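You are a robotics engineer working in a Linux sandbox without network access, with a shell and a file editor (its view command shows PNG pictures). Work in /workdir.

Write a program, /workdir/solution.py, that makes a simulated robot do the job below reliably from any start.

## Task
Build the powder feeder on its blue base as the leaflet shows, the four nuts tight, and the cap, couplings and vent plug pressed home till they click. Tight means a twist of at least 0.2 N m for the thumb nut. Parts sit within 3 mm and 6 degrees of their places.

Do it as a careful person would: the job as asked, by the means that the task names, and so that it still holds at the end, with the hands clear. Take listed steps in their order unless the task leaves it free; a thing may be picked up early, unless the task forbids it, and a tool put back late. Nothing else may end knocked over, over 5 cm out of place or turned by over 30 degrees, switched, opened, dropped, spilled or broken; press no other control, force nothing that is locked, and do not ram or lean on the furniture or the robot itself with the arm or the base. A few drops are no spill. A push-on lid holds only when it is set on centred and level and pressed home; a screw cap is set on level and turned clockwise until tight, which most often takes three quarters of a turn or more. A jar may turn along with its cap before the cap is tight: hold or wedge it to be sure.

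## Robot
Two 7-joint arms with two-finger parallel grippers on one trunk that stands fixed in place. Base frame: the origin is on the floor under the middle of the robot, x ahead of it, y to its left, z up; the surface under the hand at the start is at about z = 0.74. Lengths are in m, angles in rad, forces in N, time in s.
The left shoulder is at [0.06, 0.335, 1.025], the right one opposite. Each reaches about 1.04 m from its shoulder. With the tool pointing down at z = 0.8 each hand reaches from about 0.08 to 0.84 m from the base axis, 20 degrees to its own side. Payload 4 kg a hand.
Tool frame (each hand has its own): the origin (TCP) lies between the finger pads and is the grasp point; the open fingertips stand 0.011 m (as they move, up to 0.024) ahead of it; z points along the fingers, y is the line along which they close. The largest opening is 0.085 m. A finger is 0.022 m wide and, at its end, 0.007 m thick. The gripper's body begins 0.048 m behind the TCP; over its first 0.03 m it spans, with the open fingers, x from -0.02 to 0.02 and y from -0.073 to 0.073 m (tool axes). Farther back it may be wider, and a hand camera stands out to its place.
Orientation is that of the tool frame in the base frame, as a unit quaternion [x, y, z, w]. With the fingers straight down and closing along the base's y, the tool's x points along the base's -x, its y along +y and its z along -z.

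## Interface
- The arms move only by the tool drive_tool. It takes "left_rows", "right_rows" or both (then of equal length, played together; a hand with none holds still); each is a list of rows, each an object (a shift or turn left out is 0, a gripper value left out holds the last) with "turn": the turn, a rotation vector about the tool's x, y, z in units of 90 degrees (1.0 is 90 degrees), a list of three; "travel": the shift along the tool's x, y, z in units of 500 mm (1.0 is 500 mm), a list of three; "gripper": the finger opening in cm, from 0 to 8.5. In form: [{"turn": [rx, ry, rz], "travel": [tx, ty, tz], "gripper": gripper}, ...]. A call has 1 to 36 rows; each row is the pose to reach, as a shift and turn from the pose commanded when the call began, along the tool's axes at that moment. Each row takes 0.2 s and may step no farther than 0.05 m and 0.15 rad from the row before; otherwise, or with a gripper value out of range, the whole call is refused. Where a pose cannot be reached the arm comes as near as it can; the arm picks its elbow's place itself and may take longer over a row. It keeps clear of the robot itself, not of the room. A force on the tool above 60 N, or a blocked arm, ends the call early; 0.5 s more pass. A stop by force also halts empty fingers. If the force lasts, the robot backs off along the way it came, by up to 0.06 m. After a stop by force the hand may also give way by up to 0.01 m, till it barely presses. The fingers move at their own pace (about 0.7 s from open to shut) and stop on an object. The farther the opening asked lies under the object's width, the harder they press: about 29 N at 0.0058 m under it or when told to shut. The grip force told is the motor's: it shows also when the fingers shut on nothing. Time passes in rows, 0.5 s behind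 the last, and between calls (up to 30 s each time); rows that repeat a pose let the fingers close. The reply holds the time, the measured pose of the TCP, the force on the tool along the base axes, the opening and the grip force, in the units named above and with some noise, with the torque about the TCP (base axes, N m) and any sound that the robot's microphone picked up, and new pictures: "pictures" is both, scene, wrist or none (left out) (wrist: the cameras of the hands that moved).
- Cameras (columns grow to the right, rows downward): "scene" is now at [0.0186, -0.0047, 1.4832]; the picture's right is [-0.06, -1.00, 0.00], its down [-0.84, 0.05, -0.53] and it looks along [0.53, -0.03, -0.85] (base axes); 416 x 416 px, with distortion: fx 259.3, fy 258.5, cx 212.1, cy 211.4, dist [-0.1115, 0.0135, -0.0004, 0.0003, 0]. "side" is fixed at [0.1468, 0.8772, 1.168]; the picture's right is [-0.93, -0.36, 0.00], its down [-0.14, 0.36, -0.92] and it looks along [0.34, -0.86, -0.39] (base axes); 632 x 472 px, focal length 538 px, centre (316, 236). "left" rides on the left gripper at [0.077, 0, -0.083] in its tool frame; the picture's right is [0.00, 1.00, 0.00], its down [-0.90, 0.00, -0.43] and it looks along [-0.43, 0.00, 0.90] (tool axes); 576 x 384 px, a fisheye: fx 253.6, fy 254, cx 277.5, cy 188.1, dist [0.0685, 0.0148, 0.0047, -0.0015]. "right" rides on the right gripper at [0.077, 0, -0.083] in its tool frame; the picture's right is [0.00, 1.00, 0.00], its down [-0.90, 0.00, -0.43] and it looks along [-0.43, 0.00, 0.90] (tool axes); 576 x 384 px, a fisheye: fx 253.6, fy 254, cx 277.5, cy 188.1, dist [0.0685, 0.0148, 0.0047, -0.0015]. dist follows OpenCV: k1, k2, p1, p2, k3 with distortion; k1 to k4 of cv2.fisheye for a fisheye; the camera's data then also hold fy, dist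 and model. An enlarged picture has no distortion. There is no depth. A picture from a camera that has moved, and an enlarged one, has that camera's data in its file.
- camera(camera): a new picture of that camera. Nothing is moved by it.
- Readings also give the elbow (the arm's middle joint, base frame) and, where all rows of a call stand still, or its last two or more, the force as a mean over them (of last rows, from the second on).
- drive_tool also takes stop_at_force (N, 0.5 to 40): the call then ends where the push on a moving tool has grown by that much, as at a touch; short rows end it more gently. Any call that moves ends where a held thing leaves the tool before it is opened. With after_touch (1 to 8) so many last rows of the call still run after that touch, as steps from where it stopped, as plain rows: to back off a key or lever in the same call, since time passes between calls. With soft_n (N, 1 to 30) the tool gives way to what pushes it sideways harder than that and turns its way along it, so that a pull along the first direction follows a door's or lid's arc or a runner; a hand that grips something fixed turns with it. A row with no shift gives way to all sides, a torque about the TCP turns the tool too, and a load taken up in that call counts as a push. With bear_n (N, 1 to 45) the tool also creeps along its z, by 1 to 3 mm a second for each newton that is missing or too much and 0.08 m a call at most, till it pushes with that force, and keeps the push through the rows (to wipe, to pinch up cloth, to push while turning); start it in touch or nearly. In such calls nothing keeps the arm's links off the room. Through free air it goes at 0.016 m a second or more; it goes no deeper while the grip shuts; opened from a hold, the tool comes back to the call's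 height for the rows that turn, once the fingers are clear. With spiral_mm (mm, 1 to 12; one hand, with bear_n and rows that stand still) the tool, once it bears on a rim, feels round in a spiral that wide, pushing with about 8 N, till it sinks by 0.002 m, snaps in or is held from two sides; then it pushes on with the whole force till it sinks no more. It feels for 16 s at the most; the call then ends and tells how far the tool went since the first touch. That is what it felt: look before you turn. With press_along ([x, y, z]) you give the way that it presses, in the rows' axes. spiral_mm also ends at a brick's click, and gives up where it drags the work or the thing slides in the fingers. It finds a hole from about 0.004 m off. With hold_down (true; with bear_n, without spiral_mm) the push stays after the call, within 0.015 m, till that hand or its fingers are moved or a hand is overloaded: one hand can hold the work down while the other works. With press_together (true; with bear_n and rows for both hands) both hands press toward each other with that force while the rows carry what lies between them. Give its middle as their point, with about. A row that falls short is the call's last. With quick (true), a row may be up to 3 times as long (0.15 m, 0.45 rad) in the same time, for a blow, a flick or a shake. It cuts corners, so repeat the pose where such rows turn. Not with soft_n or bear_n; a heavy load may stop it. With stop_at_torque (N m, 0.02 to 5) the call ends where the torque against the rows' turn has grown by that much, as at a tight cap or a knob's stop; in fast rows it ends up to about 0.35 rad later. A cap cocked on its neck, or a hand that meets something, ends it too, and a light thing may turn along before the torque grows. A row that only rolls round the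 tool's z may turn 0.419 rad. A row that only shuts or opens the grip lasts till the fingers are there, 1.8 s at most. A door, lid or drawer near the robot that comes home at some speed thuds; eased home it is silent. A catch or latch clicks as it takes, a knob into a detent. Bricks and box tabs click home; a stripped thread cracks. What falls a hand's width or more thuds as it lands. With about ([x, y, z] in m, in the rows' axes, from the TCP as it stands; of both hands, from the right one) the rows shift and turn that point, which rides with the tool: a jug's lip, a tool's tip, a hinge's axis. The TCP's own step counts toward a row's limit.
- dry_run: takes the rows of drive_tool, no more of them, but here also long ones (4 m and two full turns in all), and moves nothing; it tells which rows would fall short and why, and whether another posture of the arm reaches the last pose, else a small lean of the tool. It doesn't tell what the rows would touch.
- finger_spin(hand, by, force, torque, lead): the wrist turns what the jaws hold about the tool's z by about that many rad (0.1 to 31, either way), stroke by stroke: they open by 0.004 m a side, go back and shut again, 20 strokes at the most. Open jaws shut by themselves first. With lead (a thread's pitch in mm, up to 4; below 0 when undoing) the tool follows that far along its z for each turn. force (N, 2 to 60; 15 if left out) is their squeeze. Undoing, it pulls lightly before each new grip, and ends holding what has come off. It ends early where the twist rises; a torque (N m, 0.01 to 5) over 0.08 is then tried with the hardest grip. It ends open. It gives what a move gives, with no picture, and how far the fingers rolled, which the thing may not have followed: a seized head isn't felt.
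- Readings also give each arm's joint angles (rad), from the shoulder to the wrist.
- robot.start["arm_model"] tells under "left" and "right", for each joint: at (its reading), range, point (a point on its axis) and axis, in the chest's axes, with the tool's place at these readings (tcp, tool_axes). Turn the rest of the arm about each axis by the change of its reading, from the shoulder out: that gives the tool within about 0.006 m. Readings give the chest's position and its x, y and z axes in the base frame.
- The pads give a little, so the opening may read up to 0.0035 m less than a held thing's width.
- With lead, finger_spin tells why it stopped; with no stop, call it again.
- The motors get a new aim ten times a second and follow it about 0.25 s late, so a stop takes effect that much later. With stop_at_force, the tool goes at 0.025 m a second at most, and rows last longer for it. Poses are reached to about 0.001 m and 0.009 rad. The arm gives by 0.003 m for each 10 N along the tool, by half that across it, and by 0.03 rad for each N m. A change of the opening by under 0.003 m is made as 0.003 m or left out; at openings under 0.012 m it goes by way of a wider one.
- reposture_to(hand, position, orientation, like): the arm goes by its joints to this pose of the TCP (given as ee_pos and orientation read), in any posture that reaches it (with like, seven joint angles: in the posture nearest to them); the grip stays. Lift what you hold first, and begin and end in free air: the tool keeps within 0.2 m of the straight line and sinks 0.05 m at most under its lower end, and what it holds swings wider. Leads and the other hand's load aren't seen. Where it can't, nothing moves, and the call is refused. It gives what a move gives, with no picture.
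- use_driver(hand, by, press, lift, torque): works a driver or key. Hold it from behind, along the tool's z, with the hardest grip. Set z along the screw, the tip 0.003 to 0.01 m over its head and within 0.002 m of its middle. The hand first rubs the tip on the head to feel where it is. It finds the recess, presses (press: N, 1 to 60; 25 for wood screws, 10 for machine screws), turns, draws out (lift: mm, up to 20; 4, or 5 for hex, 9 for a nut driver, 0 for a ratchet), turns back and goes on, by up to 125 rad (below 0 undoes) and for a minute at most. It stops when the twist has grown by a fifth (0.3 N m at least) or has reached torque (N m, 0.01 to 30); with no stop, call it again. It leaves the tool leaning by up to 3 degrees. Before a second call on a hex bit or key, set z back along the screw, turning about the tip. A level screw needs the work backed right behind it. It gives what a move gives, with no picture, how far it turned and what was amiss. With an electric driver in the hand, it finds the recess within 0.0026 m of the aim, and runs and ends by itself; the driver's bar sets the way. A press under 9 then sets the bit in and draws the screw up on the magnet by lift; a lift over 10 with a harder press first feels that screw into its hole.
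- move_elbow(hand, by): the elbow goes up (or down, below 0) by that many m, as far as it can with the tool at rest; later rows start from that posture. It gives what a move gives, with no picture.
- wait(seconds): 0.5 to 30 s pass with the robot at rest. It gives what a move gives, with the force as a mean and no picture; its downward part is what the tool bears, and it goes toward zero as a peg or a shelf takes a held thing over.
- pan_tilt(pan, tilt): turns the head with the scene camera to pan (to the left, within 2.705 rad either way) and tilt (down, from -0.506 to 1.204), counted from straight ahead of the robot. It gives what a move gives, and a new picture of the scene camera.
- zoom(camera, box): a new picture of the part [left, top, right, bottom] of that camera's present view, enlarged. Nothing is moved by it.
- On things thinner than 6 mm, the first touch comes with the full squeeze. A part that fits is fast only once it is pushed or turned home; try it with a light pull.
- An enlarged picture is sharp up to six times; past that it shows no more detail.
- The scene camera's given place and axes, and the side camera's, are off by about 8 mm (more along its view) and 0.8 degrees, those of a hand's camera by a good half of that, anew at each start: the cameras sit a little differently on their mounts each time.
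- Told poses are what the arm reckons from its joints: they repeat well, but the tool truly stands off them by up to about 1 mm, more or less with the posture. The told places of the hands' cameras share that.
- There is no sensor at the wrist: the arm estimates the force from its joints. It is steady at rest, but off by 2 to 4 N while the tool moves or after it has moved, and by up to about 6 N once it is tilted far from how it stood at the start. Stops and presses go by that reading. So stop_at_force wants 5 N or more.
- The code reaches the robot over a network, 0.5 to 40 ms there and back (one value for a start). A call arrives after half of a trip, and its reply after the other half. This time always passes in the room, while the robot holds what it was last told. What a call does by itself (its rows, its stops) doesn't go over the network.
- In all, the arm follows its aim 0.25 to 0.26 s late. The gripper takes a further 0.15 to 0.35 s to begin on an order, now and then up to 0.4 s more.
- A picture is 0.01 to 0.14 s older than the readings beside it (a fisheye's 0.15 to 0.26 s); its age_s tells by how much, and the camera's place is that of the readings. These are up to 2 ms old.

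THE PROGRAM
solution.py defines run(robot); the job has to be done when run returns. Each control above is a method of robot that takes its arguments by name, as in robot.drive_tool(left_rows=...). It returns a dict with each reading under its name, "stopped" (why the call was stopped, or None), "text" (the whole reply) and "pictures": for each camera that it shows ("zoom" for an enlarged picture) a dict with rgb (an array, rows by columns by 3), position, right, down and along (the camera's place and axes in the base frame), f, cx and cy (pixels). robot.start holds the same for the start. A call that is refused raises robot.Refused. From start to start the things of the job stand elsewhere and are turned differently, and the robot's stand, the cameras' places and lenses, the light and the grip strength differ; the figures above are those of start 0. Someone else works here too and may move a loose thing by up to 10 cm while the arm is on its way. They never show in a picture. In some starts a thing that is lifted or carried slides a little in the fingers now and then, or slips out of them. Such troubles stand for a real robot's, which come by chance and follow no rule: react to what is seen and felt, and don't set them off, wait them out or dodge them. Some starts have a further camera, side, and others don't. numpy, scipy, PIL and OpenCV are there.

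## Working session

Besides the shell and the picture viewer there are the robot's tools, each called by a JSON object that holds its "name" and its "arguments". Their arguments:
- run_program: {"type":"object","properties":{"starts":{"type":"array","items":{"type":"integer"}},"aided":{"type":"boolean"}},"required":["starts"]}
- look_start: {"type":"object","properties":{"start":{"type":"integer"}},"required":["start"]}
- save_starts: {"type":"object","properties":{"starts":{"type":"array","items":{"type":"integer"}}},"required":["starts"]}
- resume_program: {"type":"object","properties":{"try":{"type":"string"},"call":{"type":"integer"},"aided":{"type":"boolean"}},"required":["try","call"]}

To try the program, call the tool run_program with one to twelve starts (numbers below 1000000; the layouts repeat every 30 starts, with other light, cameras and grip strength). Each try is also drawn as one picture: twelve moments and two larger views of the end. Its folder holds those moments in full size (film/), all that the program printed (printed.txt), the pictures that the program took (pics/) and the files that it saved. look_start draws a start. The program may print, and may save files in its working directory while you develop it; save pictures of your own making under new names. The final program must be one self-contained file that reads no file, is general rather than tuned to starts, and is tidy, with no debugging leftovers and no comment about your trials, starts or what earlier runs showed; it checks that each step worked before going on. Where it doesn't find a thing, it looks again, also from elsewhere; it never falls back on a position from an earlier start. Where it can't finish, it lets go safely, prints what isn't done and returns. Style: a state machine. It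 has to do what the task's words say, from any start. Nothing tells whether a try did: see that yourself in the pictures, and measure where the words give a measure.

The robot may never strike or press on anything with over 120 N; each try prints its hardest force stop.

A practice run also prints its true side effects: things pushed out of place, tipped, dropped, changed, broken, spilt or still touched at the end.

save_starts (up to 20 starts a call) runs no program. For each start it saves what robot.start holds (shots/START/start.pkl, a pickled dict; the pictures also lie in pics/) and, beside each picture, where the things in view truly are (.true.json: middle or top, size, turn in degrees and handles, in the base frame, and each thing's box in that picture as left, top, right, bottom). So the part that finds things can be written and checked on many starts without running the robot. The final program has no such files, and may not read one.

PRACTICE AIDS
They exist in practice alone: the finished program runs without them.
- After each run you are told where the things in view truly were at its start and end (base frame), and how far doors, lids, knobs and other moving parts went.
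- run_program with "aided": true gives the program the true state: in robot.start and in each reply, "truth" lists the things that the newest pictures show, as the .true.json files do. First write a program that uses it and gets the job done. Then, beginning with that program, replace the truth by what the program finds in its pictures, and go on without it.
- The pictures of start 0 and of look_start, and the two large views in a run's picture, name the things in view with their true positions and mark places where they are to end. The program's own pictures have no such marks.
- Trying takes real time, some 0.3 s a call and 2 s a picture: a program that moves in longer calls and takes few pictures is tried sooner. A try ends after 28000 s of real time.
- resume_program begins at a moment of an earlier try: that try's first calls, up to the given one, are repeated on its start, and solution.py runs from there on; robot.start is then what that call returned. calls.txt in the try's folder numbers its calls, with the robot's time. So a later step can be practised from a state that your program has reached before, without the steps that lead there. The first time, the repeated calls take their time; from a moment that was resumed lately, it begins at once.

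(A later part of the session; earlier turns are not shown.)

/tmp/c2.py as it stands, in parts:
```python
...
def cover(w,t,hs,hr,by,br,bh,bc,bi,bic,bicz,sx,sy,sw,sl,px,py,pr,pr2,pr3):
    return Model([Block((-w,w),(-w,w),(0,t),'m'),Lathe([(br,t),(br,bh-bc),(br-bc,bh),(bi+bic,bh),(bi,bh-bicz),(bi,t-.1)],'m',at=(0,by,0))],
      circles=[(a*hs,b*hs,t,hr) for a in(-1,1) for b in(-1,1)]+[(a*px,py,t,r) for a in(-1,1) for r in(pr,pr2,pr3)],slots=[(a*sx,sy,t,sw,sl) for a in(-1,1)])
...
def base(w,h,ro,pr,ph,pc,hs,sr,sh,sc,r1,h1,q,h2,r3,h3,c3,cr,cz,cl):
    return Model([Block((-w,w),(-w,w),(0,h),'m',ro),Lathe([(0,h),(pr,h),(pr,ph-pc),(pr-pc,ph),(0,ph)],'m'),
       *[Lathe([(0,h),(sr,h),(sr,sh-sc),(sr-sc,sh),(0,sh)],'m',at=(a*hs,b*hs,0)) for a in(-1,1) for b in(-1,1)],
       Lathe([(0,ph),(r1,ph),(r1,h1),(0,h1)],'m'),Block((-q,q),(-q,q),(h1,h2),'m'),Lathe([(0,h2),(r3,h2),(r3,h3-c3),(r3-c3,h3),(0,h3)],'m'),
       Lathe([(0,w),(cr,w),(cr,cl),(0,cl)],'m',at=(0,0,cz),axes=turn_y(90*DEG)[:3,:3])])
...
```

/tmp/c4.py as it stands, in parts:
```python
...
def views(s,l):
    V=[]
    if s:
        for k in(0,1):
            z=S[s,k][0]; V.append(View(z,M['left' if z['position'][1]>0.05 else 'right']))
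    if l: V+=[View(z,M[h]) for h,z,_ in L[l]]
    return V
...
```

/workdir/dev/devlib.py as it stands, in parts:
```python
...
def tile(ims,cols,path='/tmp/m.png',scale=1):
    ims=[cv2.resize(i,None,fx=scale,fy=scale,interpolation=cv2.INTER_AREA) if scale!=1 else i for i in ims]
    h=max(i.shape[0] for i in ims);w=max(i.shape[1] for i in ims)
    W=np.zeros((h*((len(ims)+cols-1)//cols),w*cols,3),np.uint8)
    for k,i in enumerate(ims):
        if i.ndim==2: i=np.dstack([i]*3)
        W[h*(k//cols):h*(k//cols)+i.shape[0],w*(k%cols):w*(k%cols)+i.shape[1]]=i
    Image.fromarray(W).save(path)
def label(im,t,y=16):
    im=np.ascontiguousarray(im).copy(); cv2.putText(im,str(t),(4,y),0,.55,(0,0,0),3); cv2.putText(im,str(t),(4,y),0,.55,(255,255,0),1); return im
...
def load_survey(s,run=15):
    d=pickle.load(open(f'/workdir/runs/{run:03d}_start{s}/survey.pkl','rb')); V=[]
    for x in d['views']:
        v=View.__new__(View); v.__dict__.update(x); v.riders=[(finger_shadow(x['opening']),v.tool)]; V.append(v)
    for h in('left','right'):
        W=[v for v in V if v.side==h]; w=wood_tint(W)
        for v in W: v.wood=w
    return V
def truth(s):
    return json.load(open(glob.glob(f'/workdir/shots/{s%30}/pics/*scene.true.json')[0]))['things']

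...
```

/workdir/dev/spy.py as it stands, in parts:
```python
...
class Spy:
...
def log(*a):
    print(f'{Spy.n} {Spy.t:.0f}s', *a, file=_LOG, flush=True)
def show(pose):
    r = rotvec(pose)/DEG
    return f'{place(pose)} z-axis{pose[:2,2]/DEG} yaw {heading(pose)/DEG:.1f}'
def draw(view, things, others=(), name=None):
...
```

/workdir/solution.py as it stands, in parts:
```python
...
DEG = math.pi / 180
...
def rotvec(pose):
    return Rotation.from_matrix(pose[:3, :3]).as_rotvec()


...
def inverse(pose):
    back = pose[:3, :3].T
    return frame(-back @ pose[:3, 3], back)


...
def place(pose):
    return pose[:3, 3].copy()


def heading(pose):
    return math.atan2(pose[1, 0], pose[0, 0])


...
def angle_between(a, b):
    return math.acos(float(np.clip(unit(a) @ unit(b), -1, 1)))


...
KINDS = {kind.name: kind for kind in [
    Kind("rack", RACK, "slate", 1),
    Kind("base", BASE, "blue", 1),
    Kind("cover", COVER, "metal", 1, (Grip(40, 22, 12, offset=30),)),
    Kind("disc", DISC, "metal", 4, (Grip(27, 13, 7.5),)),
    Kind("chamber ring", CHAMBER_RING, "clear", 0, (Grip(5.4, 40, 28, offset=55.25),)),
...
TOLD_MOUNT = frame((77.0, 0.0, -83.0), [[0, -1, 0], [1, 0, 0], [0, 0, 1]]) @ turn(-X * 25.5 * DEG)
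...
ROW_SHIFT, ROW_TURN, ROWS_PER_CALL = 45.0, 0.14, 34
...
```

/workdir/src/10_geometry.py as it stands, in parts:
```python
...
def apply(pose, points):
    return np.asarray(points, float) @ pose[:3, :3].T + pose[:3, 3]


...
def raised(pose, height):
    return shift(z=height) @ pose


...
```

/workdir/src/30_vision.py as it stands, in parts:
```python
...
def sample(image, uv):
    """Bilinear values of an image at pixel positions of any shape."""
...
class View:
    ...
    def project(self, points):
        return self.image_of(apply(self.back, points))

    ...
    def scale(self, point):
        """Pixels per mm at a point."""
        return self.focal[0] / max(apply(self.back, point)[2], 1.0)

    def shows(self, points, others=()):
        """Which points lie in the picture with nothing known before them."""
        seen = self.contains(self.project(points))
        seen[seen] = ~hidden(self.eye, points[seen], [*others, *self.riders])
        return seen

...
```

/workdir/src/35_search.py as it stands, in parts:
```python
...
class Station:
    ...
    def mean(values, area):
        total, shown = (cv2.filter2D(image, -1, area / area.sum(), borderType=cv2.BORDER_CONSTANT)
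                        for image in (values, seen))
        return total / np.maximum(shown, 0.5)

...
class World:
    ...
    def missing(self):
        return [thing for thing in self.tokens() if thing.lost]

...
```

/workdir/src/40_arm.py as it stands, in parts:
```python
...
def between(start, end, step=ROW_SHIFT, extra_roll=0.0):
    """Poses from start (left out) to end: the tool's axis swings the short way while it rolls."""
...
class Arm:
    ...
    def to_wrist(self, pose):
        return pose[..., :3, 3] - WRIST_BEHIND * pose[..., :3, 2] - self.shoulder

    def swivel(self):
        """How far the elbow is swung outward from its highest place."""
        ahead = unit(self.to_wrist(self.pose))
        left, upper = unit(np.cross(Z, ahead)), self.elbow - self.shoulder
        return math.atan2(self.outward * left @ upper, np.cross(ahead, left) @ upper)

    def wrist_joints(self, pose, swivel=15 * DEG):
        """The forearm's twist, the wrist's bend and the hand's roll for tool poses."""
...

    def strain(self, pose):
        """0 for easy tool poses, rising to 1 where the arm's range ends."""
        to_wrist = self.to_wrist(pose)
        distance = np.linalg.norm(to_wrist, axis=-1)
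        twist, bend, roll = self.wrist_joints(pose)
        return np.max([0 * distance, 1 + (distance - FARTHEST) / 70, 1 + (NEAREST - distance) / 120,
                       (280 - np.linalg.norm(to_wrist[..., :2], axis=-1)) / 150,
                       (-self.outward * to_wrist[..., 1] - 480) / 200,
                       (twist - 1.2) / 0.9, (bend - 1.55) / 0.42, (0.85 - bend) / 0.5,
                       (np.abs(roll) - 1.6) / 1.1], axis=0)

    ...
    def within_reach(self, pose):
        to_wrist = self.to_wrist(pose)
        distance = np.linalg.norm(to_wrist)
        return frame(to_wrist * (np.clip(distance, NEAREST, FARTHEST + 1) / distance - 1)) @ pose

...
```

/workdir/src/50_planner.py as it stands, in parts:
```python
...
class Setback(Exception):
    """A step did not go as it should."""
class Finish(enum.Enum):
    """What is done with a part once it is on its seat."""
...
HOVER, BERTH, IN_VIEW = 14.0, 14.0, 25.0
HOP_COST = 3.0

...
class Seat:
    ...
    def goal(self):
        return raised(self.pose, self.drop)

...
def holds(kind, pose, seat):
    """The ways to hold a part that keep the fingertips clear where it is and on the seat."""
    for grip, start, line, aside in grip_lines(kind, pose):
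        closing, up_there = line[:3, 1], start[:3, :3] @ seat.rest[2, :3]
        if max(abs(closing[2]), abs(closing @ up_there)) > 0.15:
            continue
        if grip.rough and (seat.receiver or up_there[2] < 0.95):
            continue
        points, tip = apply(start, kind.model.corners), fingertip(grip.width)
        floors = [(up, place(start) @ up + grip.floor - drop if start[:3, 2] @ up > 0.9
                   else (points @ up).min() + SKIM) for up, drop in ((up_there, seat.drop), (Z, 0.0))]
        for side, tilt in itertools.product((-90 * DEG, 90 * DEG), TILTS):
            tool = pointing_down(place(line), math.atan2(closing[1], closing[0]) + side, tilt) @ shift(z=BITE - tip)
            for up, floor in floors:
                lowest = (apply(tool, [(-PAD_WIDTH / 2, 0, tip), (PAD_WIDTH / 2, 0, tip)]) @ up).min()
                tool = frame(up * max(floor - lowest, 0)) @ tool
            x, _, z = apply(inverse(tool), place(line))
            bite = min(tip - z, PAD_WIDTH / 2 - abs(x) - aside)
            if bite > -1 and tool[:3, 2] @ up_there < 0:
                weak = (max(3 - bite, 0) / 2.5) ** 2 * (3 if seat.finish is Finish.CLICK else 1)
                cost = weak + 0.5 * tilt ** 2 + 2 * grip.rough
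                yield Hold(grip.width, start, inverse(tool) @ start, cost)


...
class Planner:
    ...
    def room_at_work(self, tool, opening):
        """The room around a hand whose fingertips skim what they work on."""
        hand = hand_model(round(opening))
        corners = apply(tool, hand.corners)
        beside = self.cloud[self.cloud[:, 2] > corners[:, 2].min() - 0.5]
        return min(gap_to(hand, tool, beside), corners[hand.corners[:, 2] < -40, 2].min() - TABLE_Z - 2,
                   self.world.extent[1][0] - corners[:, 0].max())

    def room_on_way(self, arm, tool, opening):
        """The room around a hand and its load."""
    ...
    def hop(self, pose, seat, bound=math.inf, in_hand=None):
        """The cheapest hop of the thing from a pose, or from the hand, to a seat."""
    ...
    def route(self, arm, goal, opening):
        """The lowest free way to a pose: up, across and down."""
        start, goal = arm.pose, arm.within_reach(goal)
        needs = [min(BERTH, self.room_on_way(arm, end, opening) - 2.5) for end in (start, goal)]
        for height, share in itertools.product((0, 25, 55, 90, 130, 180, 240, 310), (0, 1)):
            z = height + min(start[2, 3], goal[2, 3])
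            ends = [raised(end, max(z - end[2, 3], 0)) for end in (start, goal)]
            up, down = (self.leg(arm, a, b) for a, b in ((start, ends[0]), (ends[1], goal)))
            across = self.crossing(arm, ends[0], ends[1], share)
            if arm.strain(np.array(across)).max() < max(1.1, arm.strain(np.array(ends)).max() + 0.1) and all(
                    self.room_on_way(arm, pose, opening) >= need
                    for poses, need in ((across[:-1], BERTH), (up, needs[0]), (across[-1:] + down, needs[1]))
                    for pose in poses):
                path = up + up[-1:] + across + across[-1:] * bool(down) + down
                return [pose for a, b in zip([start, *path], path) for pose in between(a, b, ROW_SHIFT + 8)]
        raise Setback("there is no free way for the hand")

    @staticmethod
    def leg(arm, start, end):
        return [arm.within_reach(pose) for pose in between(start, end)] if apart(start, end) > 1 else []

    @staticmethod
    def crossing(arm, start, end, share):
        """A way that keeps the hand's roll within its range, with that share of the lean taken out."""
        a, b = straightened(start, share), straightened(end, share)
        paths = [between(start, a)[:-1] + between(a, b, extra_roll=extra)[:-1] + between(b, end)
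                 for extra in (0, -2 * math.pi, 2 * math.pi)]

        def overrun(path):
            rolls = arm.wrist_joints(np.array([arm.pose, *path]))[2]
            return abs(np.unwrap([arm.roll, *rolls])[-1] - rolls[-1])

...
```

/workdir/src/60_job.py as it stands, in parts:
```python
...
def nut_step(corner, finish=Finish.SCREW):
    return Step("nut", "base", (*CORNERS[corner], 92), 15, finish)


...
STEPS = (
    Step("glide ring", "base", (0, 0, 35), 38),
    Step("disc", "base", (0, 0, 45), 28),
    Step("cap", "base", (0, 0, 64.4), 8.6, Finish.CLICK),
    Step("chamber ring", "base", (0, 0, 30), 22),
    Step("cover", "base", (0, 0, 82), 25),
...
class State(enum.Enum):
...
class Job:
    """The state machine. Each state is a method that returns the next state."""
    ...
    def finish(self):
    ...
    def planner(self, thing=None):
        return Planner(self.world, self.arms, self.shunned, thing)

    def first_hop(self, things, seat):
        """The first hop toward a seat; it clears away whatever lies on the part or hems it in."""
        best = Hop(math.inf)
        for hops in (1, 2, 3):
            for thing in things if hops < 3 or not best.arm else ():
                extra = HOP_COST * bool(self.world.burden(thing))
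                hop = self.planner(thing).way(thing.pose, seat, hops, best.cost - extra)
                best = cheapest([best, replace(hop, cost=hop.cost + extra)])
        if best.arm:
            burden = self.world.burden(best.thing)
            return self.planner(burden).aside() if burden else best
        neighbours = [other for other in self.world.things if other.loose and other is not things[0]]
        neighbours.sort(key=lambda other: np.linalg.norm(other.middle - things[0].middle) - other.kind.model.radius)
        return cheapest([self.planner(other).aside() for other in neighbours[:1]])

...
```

```bash
cd /workdir && cat dev/build.py dev/spy.py dev/devlib.py dev/t_plan.py dev/t_detect.py; ls runs; nproc; free -m
```

```text
"""build.py [extra files...] : src/*.py (+ extras) -> solution.py"""
import glob,sys
t=''.join(open(f).read() for f in sorted(glob.glob('/workdir/src/[0-9]*.py')))
for f in sys.argv[1:]:
    t+='\n\n'+open(f).read()
compile(t,'solution.py','exec')
open('/workdir/solution.py','w').write(t)
print(t.count('\n'),'lines')
import pickle, time, sys, os
np.set_printoptions(precision=2, suppress=True, linewidth=200)
_LOG = open('log.txt', 'w')
class Spy:
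    "logs every call"
    n = 0; t = 0.0
    def __init__(s, robot):
        s.robot = robot; s.start = robot.start; s.Refused = robot.Refused
        if 'left' not in s.start.get('pictures', {}):
            s.start = {**pickle.load(open('/workdir/shots/0/start.pkl','rb')), **{k: v for k, v in robot.wait(seconds=0.5).items() if k != 'pictures'}}
    def __getattr__(s, name):
        f = getattr(s.robot, name)
        def call(**kw):
            r = f(**kw); Spy.n += 1; Spy.t = r.get('time', Spy.t)
            if name in ('zoom', 'camera'): return r
            h = 'left' if 'left_rows' in kw or kw.get('hand') == 'left' else 'right' if 'right_rows' in kw or kw.get('hand') == 'right' else None
            opts = {k: (v if not isinstance(v, list) else np.round(v, 3).tolist()) for k, v in kw.items() if not k.endswith('_rows')}
            if name == 'dry_run':
                log('  dry', h, r['text'][:300].replace('\n', ' | ')); return r
            known = ('time', 'left_', 'right_', 'chest', 'head pan', 'left joints', 'right joints')
            extra = ' | '.join(l for l in r['text'].split('\n') if l and not l.startswith(known))
            if h:
                log(f"  {name[:5]} {h[0]} n{len(kw.get(h+'_rows', []))}", opts or '', 1000*np.array(r[h+'_ee_pos']), 'F', np.array(r[h+'_wrist_force']),
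                    'w%.1f g%.0f' % (1000*r[h+'_grip_width'], r[h+'_grasp_force']), 'j', np.array(r[h+'_joint angles'])[[3, 5, 6]], extra)
            elif extra: log('  ', name, extra)
            return r
        return call
def log(*a):
    print(f'{Spy.n} {Spy.t:.0f}s', *a, file=_LOG, flush=True)
def show(pose):
    r = rotvec(pose)/DEG
    return f'{place(pose)} z-axis{pose[:2,2]/DEG} yaw {heading(pose)/DEG:.1f}'
def draw(view, things, others=(), name=None):
    im = view.rgb.copy()
    for m, p in things:
        o = Outline(view, m, p, [t for t in things if t[1] is not p]+list(others))
        if not len(o): continue
        off, w = o.offsets(3)
        for u, a, b in zip(o.uv, off, w):
            cv2.circle(im, (int(u[0]), int(u[1])), 1, (0, 255, 0) if b > 0.2 and abs(a) < 1.5 else (255, 0, 255), -1)
    if name: cv2.imwrite(f'd_{Spy.n:04d}_{name}.jpg', im[..., ::-1])
    return im
import glob,pickle,sys,os,time
from PIL import Image
for _f in sorted(glob.glob('/workdir/src/[0-9]*.py')):
    exec(compile(open(_f).read(),_f,'exec'))
np.set_printoptions(precision=2,suppress=True,linewidth=160)
def tile(ims,cols,path='/tmp/m.png',scale=1):
    ims=[cv2.resize(i,None,fx=scale,fy=scale,interpolation=cv2.INTER_AREA) if scale!=1 else i for i in ims]
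    h=max(i.shape[0] for i in ims);w=max(i.shape[1] for i in ims)
    W=np.zeros((h*((len(ims)+cols-1)//cols),w*cols,3),np.uint8)
    for k,i in enumerate(ims):
        if i.ndim==2: i=np.dstack([i]*3)
        W[h*(k//cols):h*(k//cols)+i.shape[0],w*(k%cols):w*(k%cols)+i.shape[1]]=i
    Image.fromarray(W).save(path)
def label(im,t,y=16):
    im=np.ascontiguousarray(im).copy(); cv2.putText(im,str(t),(4,y),0,.55,(0,0,0),3); cv2.putText(im,str(t),(4,y),0,.55,(255,255,0),1); return im
def draw(view,things,others=(),up=1,col=True):
    im=cv2.resize(view.rgb,None,fx=up,fy=up,interpolation=cv2.INTER_CUBIC) if up!=1 else view.rgb.copy()
    for m,p in things:
        o=Outline(view,m,p,[t for t in things if t[0] is not m or t[1] is not p]+list(others))
        if not len(o): continue
        off,w=o.offsets(3)
        for u,a,b in zip(o.uv,off,w):
            c=(0,255,0) if b>0.2 and abs(a)<1.3 else (255,0,255)
            if up==1: im[int(u[1]),int(u[0])]=c
            else: cv2.circle(im,(int(u[0]*up),int(u[1]*up)),1,c,-1)
    return im
def ortho(view,pose,half,res,z=0):
    g=np.arange(-half,half,res)+res/2
    xx,yy=np.meshgrid(g,-g)
    return sample(view.rgb,view.project(apply(pose,np.dstack([xx,yy,np.full_like(xx,z)]))))
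from scipy.spatial import cKDTree
def fit_dims(build,P,pose,views,spread=(3,3,0,0,0,.1),reaches=(2,1.5,1,1,.7,.5,.4,.3,.3),sp=2.0,fixed=(),others=(),vfree=0.15):
    "P: dict of params; each view gets a little own shift"
    P=dict(P); names=[n for n in P if n not in fixed]; n=len(names); nv=len(views)
    S=np.r_[spread,[sp]*n,[vfree]*(3*nv)]; tot=np.zeros(len(S)); dv=np.zeros((nv,3))
    for reach in reaches:
        m=build(**P); ms=[build(**{**P,k:P[k]+1e-4}) for k in names]
        rows=[];offs=[];ws=[]
        for iv,v in enumerate(views):
            pv=shift(*dv[iv])@pose
            o=Outline(v,m,pv,others)
            if len(o)<5: continue
            px=max(reach*o.scale,1.5); a,w=o.offsets(px)
            eye=apply(inverse(pv),v.eye); L=m.edges(eye,5.0/o.scale)[0]; idx=cKDTree(L).query(o.local)[1]
            sl=o.slopes(place(pv)); J=np.zeros((len(o),n+3*nv))
            for j,mm in enumerate(ms):
                L2=mm.edges(eye,5.0/o.scale)[0]
                if len(L2)!=len(L): continue
                J[:,j]=(((L2[idx]-L[idx])/1e-4)@pose[:3,:3].T*sl[:,:3]).sum(1)
            J[:,n+3*iv:n+3*iv+3]=sl[:,:3]
            rows.append(np.hstack([sl,J])*S/px);offs.append(a/px);ws.append(w)
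        ch=robust_step(np.vstack(rows),np.concatenate(offs),np.concatenate(ws),tot); tot+=ch; ch=ch*S
        pose=moved(pose,ch[:6]); dv+=ch[6+n:].reshape(-1,3)
        for j,k in enumerate(names): P[k]+=ch[6+j]
    m=build(**P)
    print({k:round(float(x),2) for k,x in P.items()},place(pose),round(heading(pose)/DEG,2),'sup',np.array([support(m,shift(*d)@pose,[v],others) for v,d in zip(views,dv)]))
    return P,pose,m,dv
import json
def load_view(run,n,mount=None,riders=()):
    f=glob.glob(f'/workdir/runs/{run:03d}_*/pics/{n:03d}_zoom.png')[0]
    d=json.load(open(f[:-3]+'json')); d['rgb']=np.array(Image.open(f).convert('RGB'))
    return View(d,TOLD_MOUNT if mount is None else mount,riders)
def load_survey(s,run=15):
    d=pickle.load(open(f'/workdir/runs/{run:03d}_start{s}/survey.pkl','rb')); V=[]
    for x in d['views']:
        v=View.__new__(View); v.__dict__.update(x); v.riders=[(finger_shadow(x['opening']),v.tool)]; V.append(v)
    for h in('left','right'):
        W=[v for v in V if v.side==h]; w=wood_tint(W)
        for v in W: v.wood=w
    return V
def truth(s):
    return json.load(open(glob.glob(f'/workdir/shots/{s%30}/pics/*scene.true.json')[0]))['things']

def mosaic(V,fn=lambda v:v.rgb,res=1.5,z=740,div=1):
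    xx,yy=np.meshgrid(np.arange(1050,150,-res),np.arange(750,-750,-res),indexing='ij'); P=np.dstack([xx,yy,np.full_like(xx,z)]).reshape(-1,3)
    acc=None; ws=np.zeros(len(P))+1e-12
    for v in V:
        k=v.shows(P); d=unit(P[k]-v.eye); w=(-d[:,2])**40
        val=sample(fn(v),v.project(P[k])/div).reshape(k.sum(),-1)
        if acc is None: acc=np.zeros((len(P),val.shape[1]))
        acc[k]+=val*w[:,None]; ws[k]+=w
    return (acc/ws[:,None]).reshape(xx.shape+(-1,))
TNAME={'feeder drive base':'base','glide ring':'glide ring','metering disc':'disc','chamber ring':'chamber ring','chamber cover':'cover','white spreader shoe':'white shoe','black suction shoe':'black shoe','hopper funnel':'funnel','stirrer cone':'stirrer','sight tube':'sight tube','powder sieve':'sieve','hopper lid':'lid','red hub cap':'cap','thumb nut':'nut'}
def stations_of(V):
    S=[]
    for v in V:
        if S and np.linalg.norm(S[-1][0].eye-v.eye)<5: S[-1].append(v)
        else: S.append([v])
    return [Station(x) for x in S]
"""offline: ideal robot, no vision; checks that plans, viewpoints and routes exist"""
exec(open('/workdir/dev/devlib.py').read())
cv2.setNumThreads(1)
class Fake:
    class Refused(Exception): pass
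    def __init__(s): s.start=pickle.load(open('/workdir/shots/0/start.pkl','rb'))
T=[0]
def drive(self,path,opening=None,**o):
    prev=self.pose
    for p in path:
        c=inverse(prev)@p
        assert np.linalg.norm(place(c))<47 and np.linalg.norm(rotvec(c))<.135,(place(c),rotvec(c))
        self.roll+=wrap(self.wrist_joints(p)[2]-self.roll); prev=p
        if abs(self.roll)>3.0: print('   ROLL',self.roll)
    self.pose=path[-1]; T[0]+=.2*len(path)+.5
    if opening is not None: self.opening=opening
    return True
Arm.drive=drive; Arm.swivel=lambda s:.2
def set_opening(s,o): s.opening=o if o else JOB.hop.hold.width-1; T[0]+=1.5
Arm.set_opening=set_opening
def press(s,*a,**k): s.clicked=True
Arm.press=press
def desc(a,p):
    w=a.wrist_joints(p); return 'd%.0f t%.0f s%.2f'%(np.linalg.norm(a.to_wrist(p)),np.sign(p[2,0])*angle_between(p[:3,2],-Z)/DEG,a.strain(p))
class J(Job):
    def survey(s):
        P,s.world.extent,s.world.leaflet=pickle.load(open(f'/workdir/dev/worlds/{S}.pkl','rb'))
        for i,t in enumerate(s.world.things):
            if P[i] is not None: t.pose,t.lost=P[i],False
        s.steps=[x for x in s.steps]
        for t in s.world.missing():
            t.pose=level(s.planner(t).free_spots[-1]); t.lost=False
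        s.surveyed=True; return State.CHOOSE
    def adopt(s,hop,state):
        r=Job.adopt(s,hop,state); h=s.hop; pl=s.planner(h.thing); w=h.hold.width
        rooms=pl.room_at_work(h.take,w+4),pl.room_at_work(h.put,w+4)
        line=f'  {h.thing.kind.name:15s} {h.arm.side[0]} {h.seat.finish.name:8s}{"rack" if h.seat.receiver is s.world.rack else "":4s} c{h.cost:.1f} hc{h.hold.cost:.1f} w{w:.0f} | {desc(h.arm,h.take)} room {rooms[0]:.0f} | {desc(h.arm,h.put)} room {rooms[1]:.0f}'
        s.n+=1
        if VERB or h.cost>(6.5 if h.seat.finish is Finish.PARK else 4) : print(line)
        return r
    n=0
    def inspect(s):
        h=s.hop; o=min(h.hold.width+14,WIDEST); s.go(s.arm,s.planner().viewpoint(s.arm,h.take,h.thing.middle,o,h.thing),o); return State.PICK
    def pick(s):
        h=s.hop; d=h.thing.heights[1]-apply(h.take,finger_shadow(h.hold.width).corners)[:,2].min()
        s.go(s.arm,raised(h.take,d+HOVER),s.planner(h.thing).opening_for(h.take,h.hold.width)); s.sink(h.take,(0,)); s.arm.set_opening(0)
        h.thing.held=True; s.note_load(h.hold.held); s.arm.move(raised(s.arm.pose,35)); return State.ALIGN
    def align(s):
        a,seat=s.arm,s.hop.seat; o=None if a.load else s.hop.hold.width+10
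        if seat.receiver: s.go(a,s.planner().viewpoint(a,s.hover(),seat.mouth,o or a.opening,seat.receiver),o)
        s.go(a,s.hover(),o); return State.INSERT if a.load else State.SCREW
    def screw(s): s.home=True; s.hop.thing.pose=s.hop.seat.pose; return State.RELEASE
    def verify(s):
        s.hop.thing.fitted=True; s.steps.pop(0); s.setbacks=0; s.shunned=[]; return State.CHOOSE
VERB=sys.argv[1]=='v'
for S in map(int,sys.argv[2:]):
    t0=time.time(); T[0]=0; print('==',S); JOB=J(Fake()); JOB.run(); print('   hops',JOB.n,'cpu %.0f'%(time.time()-t0),'sim %.0f'%T[0],flush=True)
exec(open('/workdir/dev/devlib.py').read())
cv2.setNumThreads(1)
_as=World.assign
def assign(self,search,finds,least):
    _as(self,search,finds,least)
    for t in self.things:
        for f in finds:
            if f.pose is t.pose: t.score=f.score
World.assign=assign
for s in map(int,sys.argv[2:]):
    V=load_survey(s,int(sys.argv[1])); t0=time.time(); S=stations_of(V); W=World(); W.extent=table_extent(S); W.leaflet=find_leaflet(S); lf=W.leaflet
    W.find_missing(S,PLAUSIBLE); T=truth(s)
    if W.missing(): print('missing',[t.kind.name for t in W.missing()])
    print('==',s,*W.extent,None if lf is None else (place(lf)[:2],round(heading(lf)/DEG,1)),'%.1fs'%(time.time()-t0),' '.join('%.0f'%(100*t.score) for t in W.things if t.pose is not None))
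    nn=0
    for th in W.things:
        k=th.kind
        if th.pose is None: print('   ',k.name,'NONE'); continue
        c=th.middle; tt=[t for t in T if TNAME[t['name']]==k.name]; lean=angle_between(th.pose[:3,2],Z)/DEG
        e=min([(np.linalg.norm(1000*np.array(t['centre'][:2])-c[:2]),wrap(heading(th.pose)-t['yaw']*DEG,2*math.pi/max(k.turns,1))/DEG if k.turns else 0) for t in tt],default=(0,0))
        bad=e[0]>4 or abs(e[1])>10
        if k.name=='nut' and bad: nn+=1; bad=nn>1
        if bad or th.score<.55 or (lean>1)!=(k.name.split()[-1] in('coupling','plug')) or th.heights[0]>745: print(f'    {k.name:16s} {th.score:.2f} {c} lean {lean:.0f} yaw {heading(th.pose)/DEG:.0f} err {e[0]:.1f} {e[1]:.0f}')
    pickle.dump(({i:t.pose for i,t in enumerate(W.things)},W.extent,W.leaflet),open(f'/workdir/dev/worlds/{s}.pkl','wb'))
    im=mosaic(V).astype(np.uint8).copy(); Image.fromarray(im).save(f'/workdir/dev/worlds/{s}.jpg')
003_start0
004_start0
005_start0
006_start0
007_start0
008_start0
009_start0
010_start0
011_start0
012_start0
013_start0
014_start0
015_start1
015_start12
015_start2
015_start21
015_start25
015_start3
015_start4
015_start5
015_start6
015_start7
015_start8
015_start9
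016_start10
016_start11
016_start13
016_start14
016_start15
016_start16
016_start17
016_start18
016_start19
016_start20
016_start22
016_start23
2
               total        used        free      shared  buff/cache   available
Mem:            3984         432        3470          13         305        3551
Swap:              0           0           0
```

```bash
cd /workdir && ls runs/003_start0 runs/004_start0 runs/005_start0 | head -100; ls runs/003_start0/pics | head -30
```

```text
runs/003_start0:
calls.txt
film
film.png
pics
printed.txt
solution.py

runs/004_start0:
calls.txt
film
film.png
pics
printed.txt
solution.py

runs/005_start0:
calls.txt
film
film.png
pics
printed.txt
solution.py
survey.pkl
z_black_suction_shoe_0.png
z_black_suction_shoe_1.png
z_chamber_cover_0.png
z_chamber_cover_1.png
z_chamber_ring_0.png
z_chamber_ring_1.png
z_feeder_drive_base_0.png
z_feeder_drive_base_1.png
z_glide_ring_0.png
z_glide_ring_1.png
z_green_0.png
z_green_1.png
z_hopper_funnel_0.png
z_hopper_funnel_1.png
z_hopper_lid_0.png
z_hopper_lid_1.png
z_metering_disc_0.png
z_metering_disc_1.png
z_powder_sieve_0.png
z_powder_sieve_1.png
z_rack_0.png
z_rack_1.png
z_red_hub_cap_0.png
z_red_hub_cap_1.png
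z_sight_tube_0.png
z_sight_tube_1.png
z_stirrer_cone_0.png
z_stirrer_cone_1.png
z_thumb_nut_0.png
z_thumb_nut_1.png
z_vent_0.png
z_vent_1.png
z_white_spreader_shoe_0.png
z_white_spreader_shoe_1.png
z_yellow_0.png
z_yellow_1.png
000_left.json
000_left.png
000_right.json
000_right.png
000_scene.json
000_scene.png
000_side.json
000_side.png
001_left.json
001_left.png
001_scene.json
001_scene.png
002_scene.json
002_scene.png
003_zoom.json
003_zoom.png
004_zoom.json
004_zoom.png
005_zoom.json
005_zoom.png
006_zoom.json
006_zoom.png
007_zoom.json
007_zoom.png
008_zoom.json
008_zoom.png
```

View /workdir/start0/pics/000_scene.png

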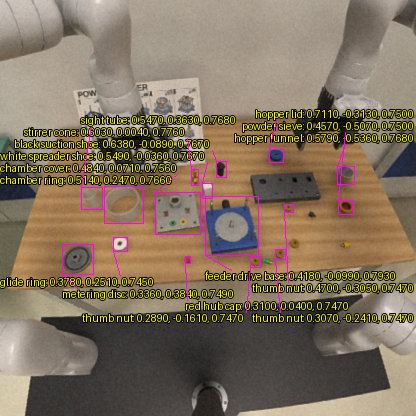

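```bash
cd /workdir && ls runs/004_start0/pics | head -50; python dev/mont.py /tmp/m.png 5 0.4 runs/004_start0/pics/*zoom.png; cat dev/mont.py
```

```text
000_left.json
000_left.png
000_right.json
000_right.png
000_scene.json
000_scene.png
000_side.json
000_side.png
003_left.json
003_left.png
004_zoom.json
004_zoom.png
005_zoom.json
005_zoom.png
006_zoom.json
006_zoom.png
007_zoom.json
007_zoom.png
008_zoom.json
008_zoom.png
009_zoom.json
009_zoom.png
010_zoom.json
010_zoom.png
011_zoom.json
011_zoom.png
012_zoom.json
012_zoom.png
013_zoom.json
013_zoom.png
import sys
from PIL import Image, ImageDraw
# usage: mont.py out cols scale files...
out,cols,sc=sys.argv[1],int(sys.argv[2]),float(sys.argv[3]); fs=sys.argv[4:]
ims=[Image.open(f).convert('RGB') for f in fs]
ims=[i.resize((int(i.width*sc),int(i.height*sc)),Image.LANCZOS) for i in ims]
w=max(i.width for i in ims);h=max(i.height for i in ims)
W=Image.new('RGB',(w*cols,h*((len(ims)+cols-1)//cols)))
for k,(i,f) in enumerate(zip(ims,fs)):
    ImageDraw.Draw(i).text((3,3),f.split('/')[-1][:-4],fill=(255,255,0))
    W.paste(i,(w*(k%cols),h*(k//cols)))
W.save(out)
```

View /tmp/m.png

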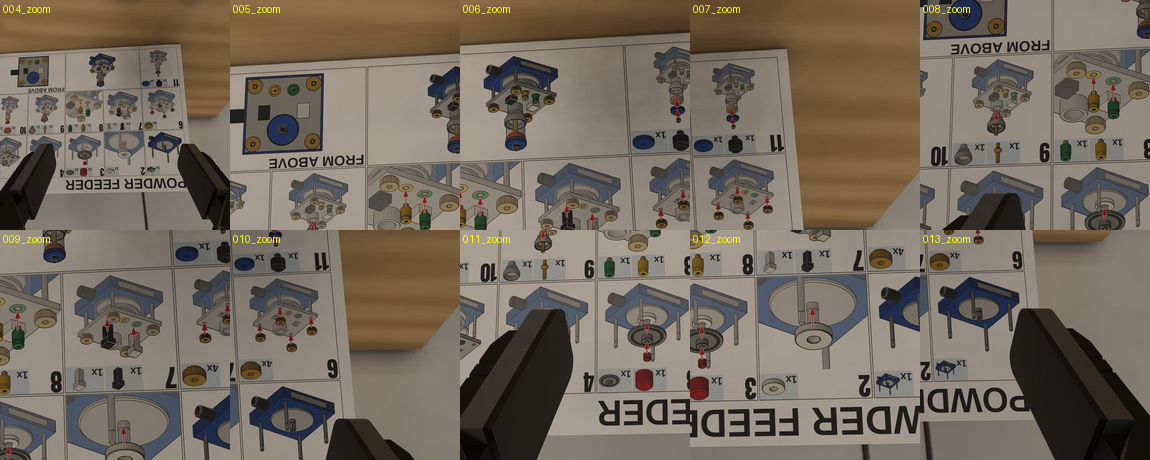

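```bash
cd /workdir && cat > /tmp/t20.py <<'E'
exec(open('/workdir/dev/devlib.py').read())
ims=[]
for s in [1,2,3,4,5,6,7,8,9,12,21,25,10,11,13,14,15,16,17,18,19,20,22,23]:
    run=15 if s in (1,2,3,4,5,6,7,8,9,12,21,25) else 16
    V=load_survey(s,run); P,ext,lf=pickle.load(open(f'/workdir/dev/worlds/{s}.pkl','rb'))
    yy,zz=np.meshgrid(np.arange(-40,-210,-0.7),np.arange(110,0,-0.7))
    pts=apply(lf,np.dstack([0*yy,yy,zz]))
    best=max(V,key=lambda v:v.shows(pts[::4,::4].reshape(-1,3)).mean()+0.01*v.scale(pts[60,100]))
    ims.append(label(sample(best.rgb,best.project(pts)),s))
tile(ims,6)
E
python /tmp/t20.py
```

```text
(no output)
```

View /tmp/m.png

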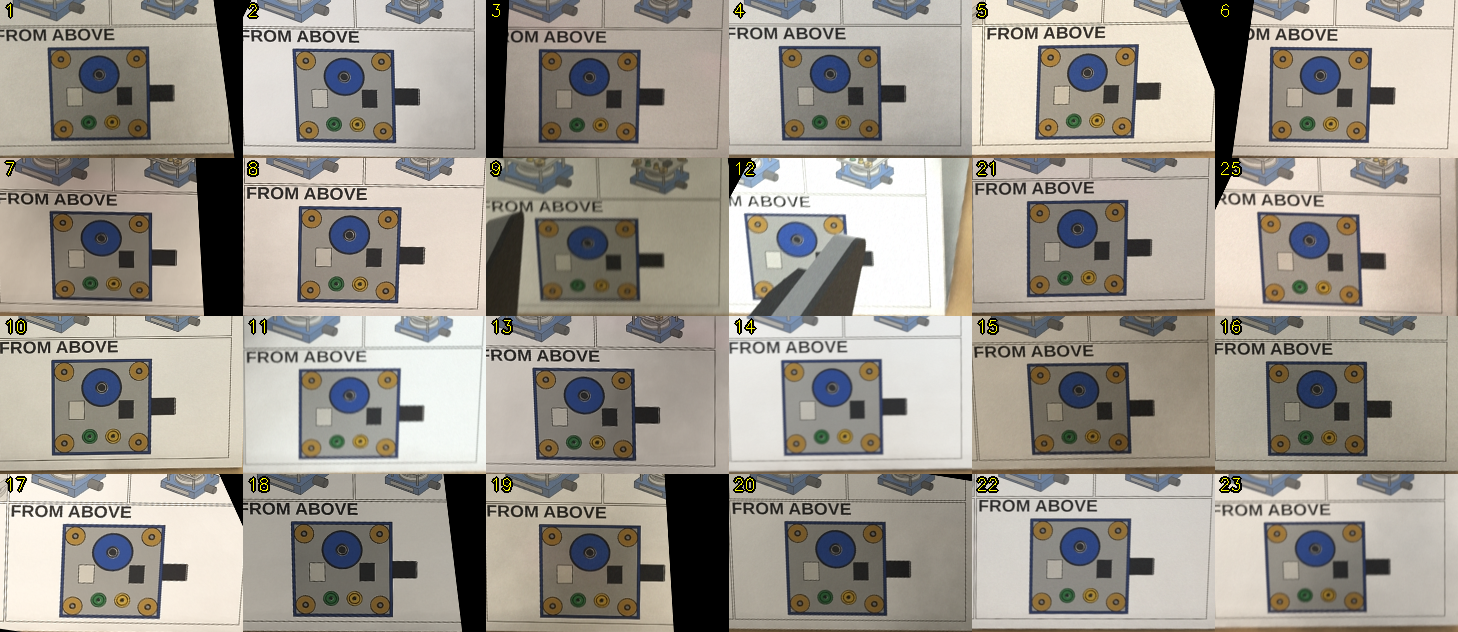

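```bash
cd /workdir
python - <<'E'
import re
p='/workdir/src/50_planner.py'; t=open(p).read()
t=t.replace("HOP_COST = 3.0","HOP_COST = 2.6")
t=t.replace("cost = weak + 0.5 * tilt ** 2 + 2 * grip.rough","cost = weak + 0.5 * tilt ** 2 + 0.5 * tilt ** 4 + 2 * grip.rough")
old=t[t.index("        for height, share in itertools.product((0, 25"):t.index("    @staticmethod\n    def leg")]
new='''        strain = max(1.0, arm.strain(np.array([start, goal])).max())
        for excess, height, share in itertools.product((0.12, 0.7), (0, 25, 55, 90, 130, 180, 240, 310), (0, 1)):
            z = height + min(start[2, 3], goal[2, 3])
            ends = [raised(end, max(z - end[2, 3], 0)) for end in (start, goal)]
            up, down = (self.leg(arm, a, b) for a, b in ((start, ends[0]), (ends[1], goal)))
            across = self.crossing(arm, ends[0], ends[1], share)
            path = up + up[-1:] + across + across[-1:] * bool(down) + down
            if arm.strain(np.array(path)).max() < strain + excess and all(
                    self.room_on_way(arm, pose, opening) >= need
                    for poses, need in ((across[:-1], BERTH), (up, needs[0]), (across[-1:] + down, needs[1]))
                    for pose in poses):
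                return [pose for a, b in zip([start, *path], path) for pose in between(a, b, ROW_SHIFT + 8)]
        raise Setback("there is no free way for the hand")

'''
t=t.replace(old,new); open(p,'w').write(t)
E
python - <<'E'
import json,glob
d=json.load(open(glob.glob('/workdir/shots/4/pics/*scene.true.json')[0])); print(d.keys()); print([t for t in d['things'] if 'shoe' in t['name']])
E
(timeout 500 python dev/t_plan.py q 17 13 4 > /tmp/p1.txt 2>&1 &  timeout 500 python dev/t_plan.py q 2 12 14 > /tmp/p2.txt 2>&1; wait); cat /tmp/p1.txt /tmp/p2.txt
```

```text
dict_keys(['time_s', 'things'])
[{'name': 'white spreader shoe', 'centre': [0.538, -0.081, 0.767], 'size': [0.022, 0.028, 0.055], 'yaw': -71.0, 'tilt': 0, 'foot_top_z': [0.74, 0.795], 'box': [275, 251, 284, 265]}, {'name': 'black suction shoe', 'centre': [0.578, -0.046, 0.753], 'size': [0.022, 0.028, 0.055], 'yaw': 10.0, 'tilt': 85, 'foot_top_z': [0.736, 0.769], 'box': [262, 246, 278, 255]}]
== 17
  yellow coupling r CLICK        c10.7 hc3.2 w16 | d267 t65 s0.98 room 2 | d586 t-25 s0.25 room 10
   ROLL 3.0326133116429967
   ROLL 3.160446126310498
   ROLL 3.602734320574631
   ROLL 4.973841746245078
   ROLL 5.69150287541167
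   ROLL 5.90546084320419
   ROLL 5.900634807154589
   ROLL 5.879566563100719
   ROLL 5.75162652986518
   ROLL 5.623780693684112
   ROLL 5.496009609388686
   ROLL 5.368299279903537
   ROLL 5.240637030283226
   ROLL 5.113011385517994
   ROLL 4.985411957404293
   ROLL 4.857829341346168
   ROLL 4.73025502127688
   ROLL 4.602681281240999
   ROLL 4.475101126421042
   ROLL 4.34750821089699
   ROLL 4.2198967690665175
   ROLL 4.092261555142498
   ROLL 3.964597787073304
   ROLL 3.836901094472939
   ROLL 3.7091674712042924
   ROLL 3.5813932315596126
   ROLL 3.4535749701687433
   ROLL 3.325709523671767
   ROLL 3.1977939355464304
   ROLL 3.069825423718994
The feeder is built.
   hops 26 cpu 35 sim 560
== 13
  yellow coupling l PARK         c14.8 hc0.1 w16 | d609 t18 s0.29 room 25 | d613 t18 s0.04 room 25
  yellow coupling r PARK    rack c11.3 hc1.5 w16 | d277 t65 s0.90 room 2 | d638 t-25 s0.00 room 23
  green coupling  r PARK    rack c7.1 hc0.8 w16 | d352 t-45 s0.62 room 10 | d532 t45 s0.65 room 25
  vent plug       l PARK    rack c6.7 hc1.3 w18 | d628 t-37 s0.53 room 6 | d683 t53 s0.32 room 24
The feeder is built.
   hops 27 cpu 51 sim 559
== 4
  black shoe      l PARK         c9.8 hc2.0 w58 | d645 t0 s0.00 room 7 | d521 t0 s0.17 room 25
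  black shoe      l SET          c4.6 hc1.1 w22 | d648 t55 s0.71 room 21 | d686 t-30 s0.50 room 7
  vent plug       r PARK         c7.5 hc0.0 w18 | d409 t-10 s0.28 room 25 | d568 t-10 s0.00 room 15
The feeder is built.
   hops 30 cpu 70 sim 618
== 2
  yellow coupling r PARK         c14.4 hc0.0 w16 | d576 t10 s0.26 room 6 | d693 t10 s0.46 room 7
  green coupling  r PARK    rack c9.2 hc0.8 w16 | d269 t-45 s0.96 room 10 | d579 t45 s0.54 room 25
The feeder is built.
   hops 27 cpu 43 sim 555
== 12
  yellow coupling l PARK         c13.5 hc0.2 w16 | d467 t-30 s0.00 room 14 | d642 t-30 s0.00 room 23
  vent plug       r PARK    rack c8.6 hc1.7 w18 | d283 t-45 s0.85 room 10 | d539 t45 s0.65 room 25
The feeder is built.
   hops 27 cpu 40 sim 529
== 14
  nut             l SCREW        c7.2 hc0.0 w28 | d728 t0 s0.96 room 12 | d728 t0 s0.96 room 12
  yellow coupling r PARK         c14.0 hc0.0 w16 | d648 t10 s0.00 room 25 | d672 t10 s0.16 room 16
  green coupling  l PARK    rack c6.6 hc0.2 w16 | d690 t-25 s0.41 room 25 | d681 t65 s0.55 room 25
The feeder is built.
   hops 28 cpu 50 sim 568
```

```bash
cd /workdir && python - <<'E'
p='/workdir/src/60_job.py'; t=open(p).read()
t=t.replace("for thing in things if hops < 3 or not best.arm else ():","for thing in things if best.cost > (hops - 1) * (HOP_COST + 1.5) else ():")
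open(p,'w').write(t)
p='/workdir/src/50_planner.py'; t=open(p).read()
t=t.replace("            if arm.strain(np.array(path)).max() < strain + excess and all(","            if arm.strain(np.array(path)).max() < strain + excess and arm.farthest_roll(path) < 3 and all(")
old=t[t.index("\n        def overrun(path):"):]
t=t.replace(old,"        return [arm.within_reach(pose) for pose in min(paths, key=arm.farthest_roll)]\n")
open(p,'w').write(t)
p='/workdir/src/40_arm.py'; t=open(p).read()
t=t.replace('''    def strain(self, pose):''','''    def farthest_roll(self, path):
        """How far the hand's roll gets from the middle of its range on a path from here."""
        rolls = np.unwrap([self.roll, *self.wrist_joints(np.array([self.pose, *path]))[2]])
        return np.abs(rolls[2:]).max()

    def strain(self, pose):''')
open(p,'w').write(t)
E
cat > dev/hooks.py <<'E'
# ---- development hooks
cv2.setNumThreads(1)
def desc(a, p):
    return 'd%.0f t%.0f s%.2f' % (np.linalg.norm(a.to_wrist(p)), np.sign(p[2, 0])*angle_between(p[:3, 2], -Z)/DEG, a.strain(p))
def mname(m):
    return next((k.name for k in KINDS.values() if k.model is m), 'pads')
_support = support
def support(model, pose, views, others=()):
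    s = _support(model, pose, views, others); f = sys._getframe(1); who = f.f_code.co_name
    if who == 'judge' and f.f_back.f_code.co_name == 'inspect': who = 'inspect'
    if who in ('inspect', 'align', 'verify', 'confirm', 'measure_load', 'measure_nut', 'pick', 'check_feeder') and views:
        log(f' {who} {mname(model)} sup {s:.2f}', show(pose), f'eye {np.linalg.norm(views[0].eye-place(pose)):.0f}')
        ims = [draw(v, [(model, pose)], others) for v in views[-2:]]
        Spy.k += 1; cv2.imwrite(f'd_{Spy.k:04d}_{Spy.n}_{who}_{mname(model).replace(" ", "")}.jpg', np.hstack(ims)[..., ::-1], [1, 80])
    return s
Spy.k = 0
_assign = World.assign
def assign(self, search, finds, least):
    _assign(self, search, finds, least)
    for t in self.things:
        for f in finds:
            if f.pose is t.pose: log(f' found {t.kind.name} {f.score:.2f}', t.middle, 'lean %.0f yaw %.0f' % (angle_between(t.pose[:3, 2], Z)/DEG, heading(t.pose)/DEG))
World.assign = assign
class DevJob(Job):
    def run(self):
        for st in State:
            if st is not State.DONE: setattr(self, st.name.lower(), self.wrap(st.name, getattr(self, st.name.lower())))
        Job.run(self)
    def wrap(self, name, f):
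        def call():
            log(name, self.steps[0].part if self.steps else '', f'cpu {time.process_time():.0f}', 'swivel', *['%.0f' % (a.swivel()/DEG) for a in self.arms])
            try: return f()
            except (Setback, self.robot.Refused) as e:
                log('!!! SETBACK', name, self.steps[0].part if self.steps else '', e); raise
        return call
    def survey(self):
        r = Job.survey(self)
        for a in self.arms: log(' mount', a.side, '%.2f' % a.mount_support, place(a.mount)-place(TOLD_MOUNT), rotvec(a.mount@inverse(TOLD_MOUNT))/DEG)
        log(' table', *self.world.extent, 'leaflet', None if self.world.leaflet is None else place(self.world.leaflet), 'missing', [t.kind.name for t in self.world.missing()])
        pickle.dump(({i: t.pose for i, t in enumerate(self.world.things)}, self.world.extent, self.world.leaflet), open('world.pkl', 'wb'))
        pickle.dump({a.side: (a.mount, a.wood, a.camera_offset) for a in self.arms}, open('mounts.pkl', 'wb'))
        return r
    def adopt(s, hop, state):
        r = Job.adopt(s, hop, state); h = s.hop; pl = s.planner(h.thing); w = h.hold.width
        rooms = pl.room_at_work(h.take, w+4), pl.room_at_work(h.put, w+4)
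        log(f'>> {h.thing.kind.name} {h.arm.side[0]} {h.seat.finish.name} {"rack" if h.seat.receiver is s.world.rack else ""} c{h.cost:.1f} hc{h.hold.cost:.1f} w{w:.0f} | {desc(h.arm,h.take)} room {rooms[0]:.0f} | {desc(h.arm,h.put)} room {rooms[1]:.0f}')
        return r
    def note_load(s, held):
        old = s.hop.hold.held; Job.note_load(s, held)
        log(' load', place(held)-place(old), rotvec(held@inverse(old))/DEG)
    def sink(s, goal, heights):
        left = Job.sink(s, goal, heights); e = inverse(goal)@s.arm.pose
        log(f' sink left {left:.1f} xy', (place(s.arm.pose)-place(goal))[:2], 'rot', rotvec(e)/DEG)
        return left
def which_start(robot):
    for s in range(30):
        d = pickle.load(open(f'/workdir/shots/{s}/start.pkl', 'rb'))
        if np.abs(np.array(d['left_ee_pos'])-robot.start['left_ee_pos']).max() < 6e-4 and np.abs(np.array(d['right_ee_pos'])-robot.start['right_ee_pos']).max() < 6e-4: return s
def prepare(job, start): pass
def run(robot):
    import resource, traceback
    start = which_start(robot); log('start', start, os.getcwd())
    job = DevJob(Spy(robot)); prepare(job, start)
    try: job.run()
    except Exception:
        log(traceback.format_exc()); raise
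    finally: log('END cpu %.0f rss %d' % (time.process_time(), resource.getrusage(0).ru_maxrss/1024))
E
python - <<'E'
p='/workdir/dev/spy.py'; t=open(p).read()
t=t.replace("""            if name in ('zoom', 'camera'): return r
""","""            for th in r.get('truth') or []:
                c = np.r_[1000*np.array(th['centre']), th.get('yaw', 0), th.get('tilt', 0)]; old = Spy.truth.setdefault(th['name'], [])
                if not any(np.abs(c-o).max() < 1.5 for o in old[-4 if 'nut' in th['name'] else -1:]):
                    if old and Spy.t > 100: log('   truth', th['name'], c)
                    old.append(c)
            if name in ('zoom', 'camera'): return r
""").replace("n = 0; t = 0.0","n = 0; t = 0.0; truth = {}")
open(p,'w').write(t)
E
cat > dev/subsets.py <<'E'
def prepare(job, start):
    def only(*names): return [s for s in STEPS if s.part in names]
    on_table = start in (3, 11, 17, 6, 21, 12)
    if start in (1, 2): job.steps = list(STEPS[:5])
    if start in (4, 5): job.steps = only('chamber ring', 'cover', 'black shoe', 'white shoe')
    if start in (7, 14): job.steps = only('chamber ring', 'cover') + [nut_step(0, Finish.RUN_DOWN)]
    if start in (3, 11, 17): job.steps = only('yellow coupling', 'green coupling')
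    if start in (6, 21, 12): job.steps = list(STEPS[-6:])
    if on_table:
        survey = job.survey
        def first():
            r = survey(); job.world.base.fitted = False; job.world.cover.fitted = True; return r
        job.survey = first
E
python dev/build.py dev/spy.py dev/hooks.py dev/subsets.py; (timeout 500 python dev/t_plan.py q 17 13 > /tmp/p1.txt 2>&1 &  timeout 500 python dev/t_plan.py q 2 12 > /tmp/p2.txt 2>&1; wait); cat /tmp/p1.txt /tmp/p2.txt; python -m pyflakes solution.py 2>&1 | head
```

```text
2382 lines
== 17
  yellow coupling r PARK         c8.9 hc0.0 w16 | d428 t-10 s0.21 room 18 | d668 t-10 s0.15 room 25
The feeder is built.
   hops 28 cpu 42 sim 580
== 13
  yellow coupling r PARK         c9.0 hc0.2 w16 | d361 t-30 s0.20 room 25 | d498 t-30 s0.00 room 12
  green coupling  r PARK    rack c7.1 hc0.8 w16 | d352 t-45 s0.62 room 10 | d532 t45 s0.65 room 25
  vent plug       l PARK    rack c6.7 hc1.3 w18 | d628 t-37 s0.53 room 6 | d683 t53 s0.32 room 24
The feeder is built.
   hops 27 cpu 51 sim 560
== 2
  yellow coupling r PARK         c8.5 hc0.0 w16 | d633 t0 s0.00 room 9 | d500 t0 s0.25 room 23
  green coupling  r PARK         c8.1 hc0.1 w16 | d380 t-25 s0.05 room 25 | d592 t-25 s0.28 room 17
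The feeder is built.
   hops 28 cpu 64 sim 582
== 12
  yellow coupling l PARK         c8.3 hc0.2 w16 | d467 t-30 s0.00 room 14 | d642 t-30 s0.00 room 23
  vent plug       l PARK         c8.1 hc0.0 w18 | d597 t10 s0.42 room 25 | d548 t10 s0.07 room 25
The feeder is built.
   hops 28 cpu 49 sim 546
python3.13: No module named pyflakes
```

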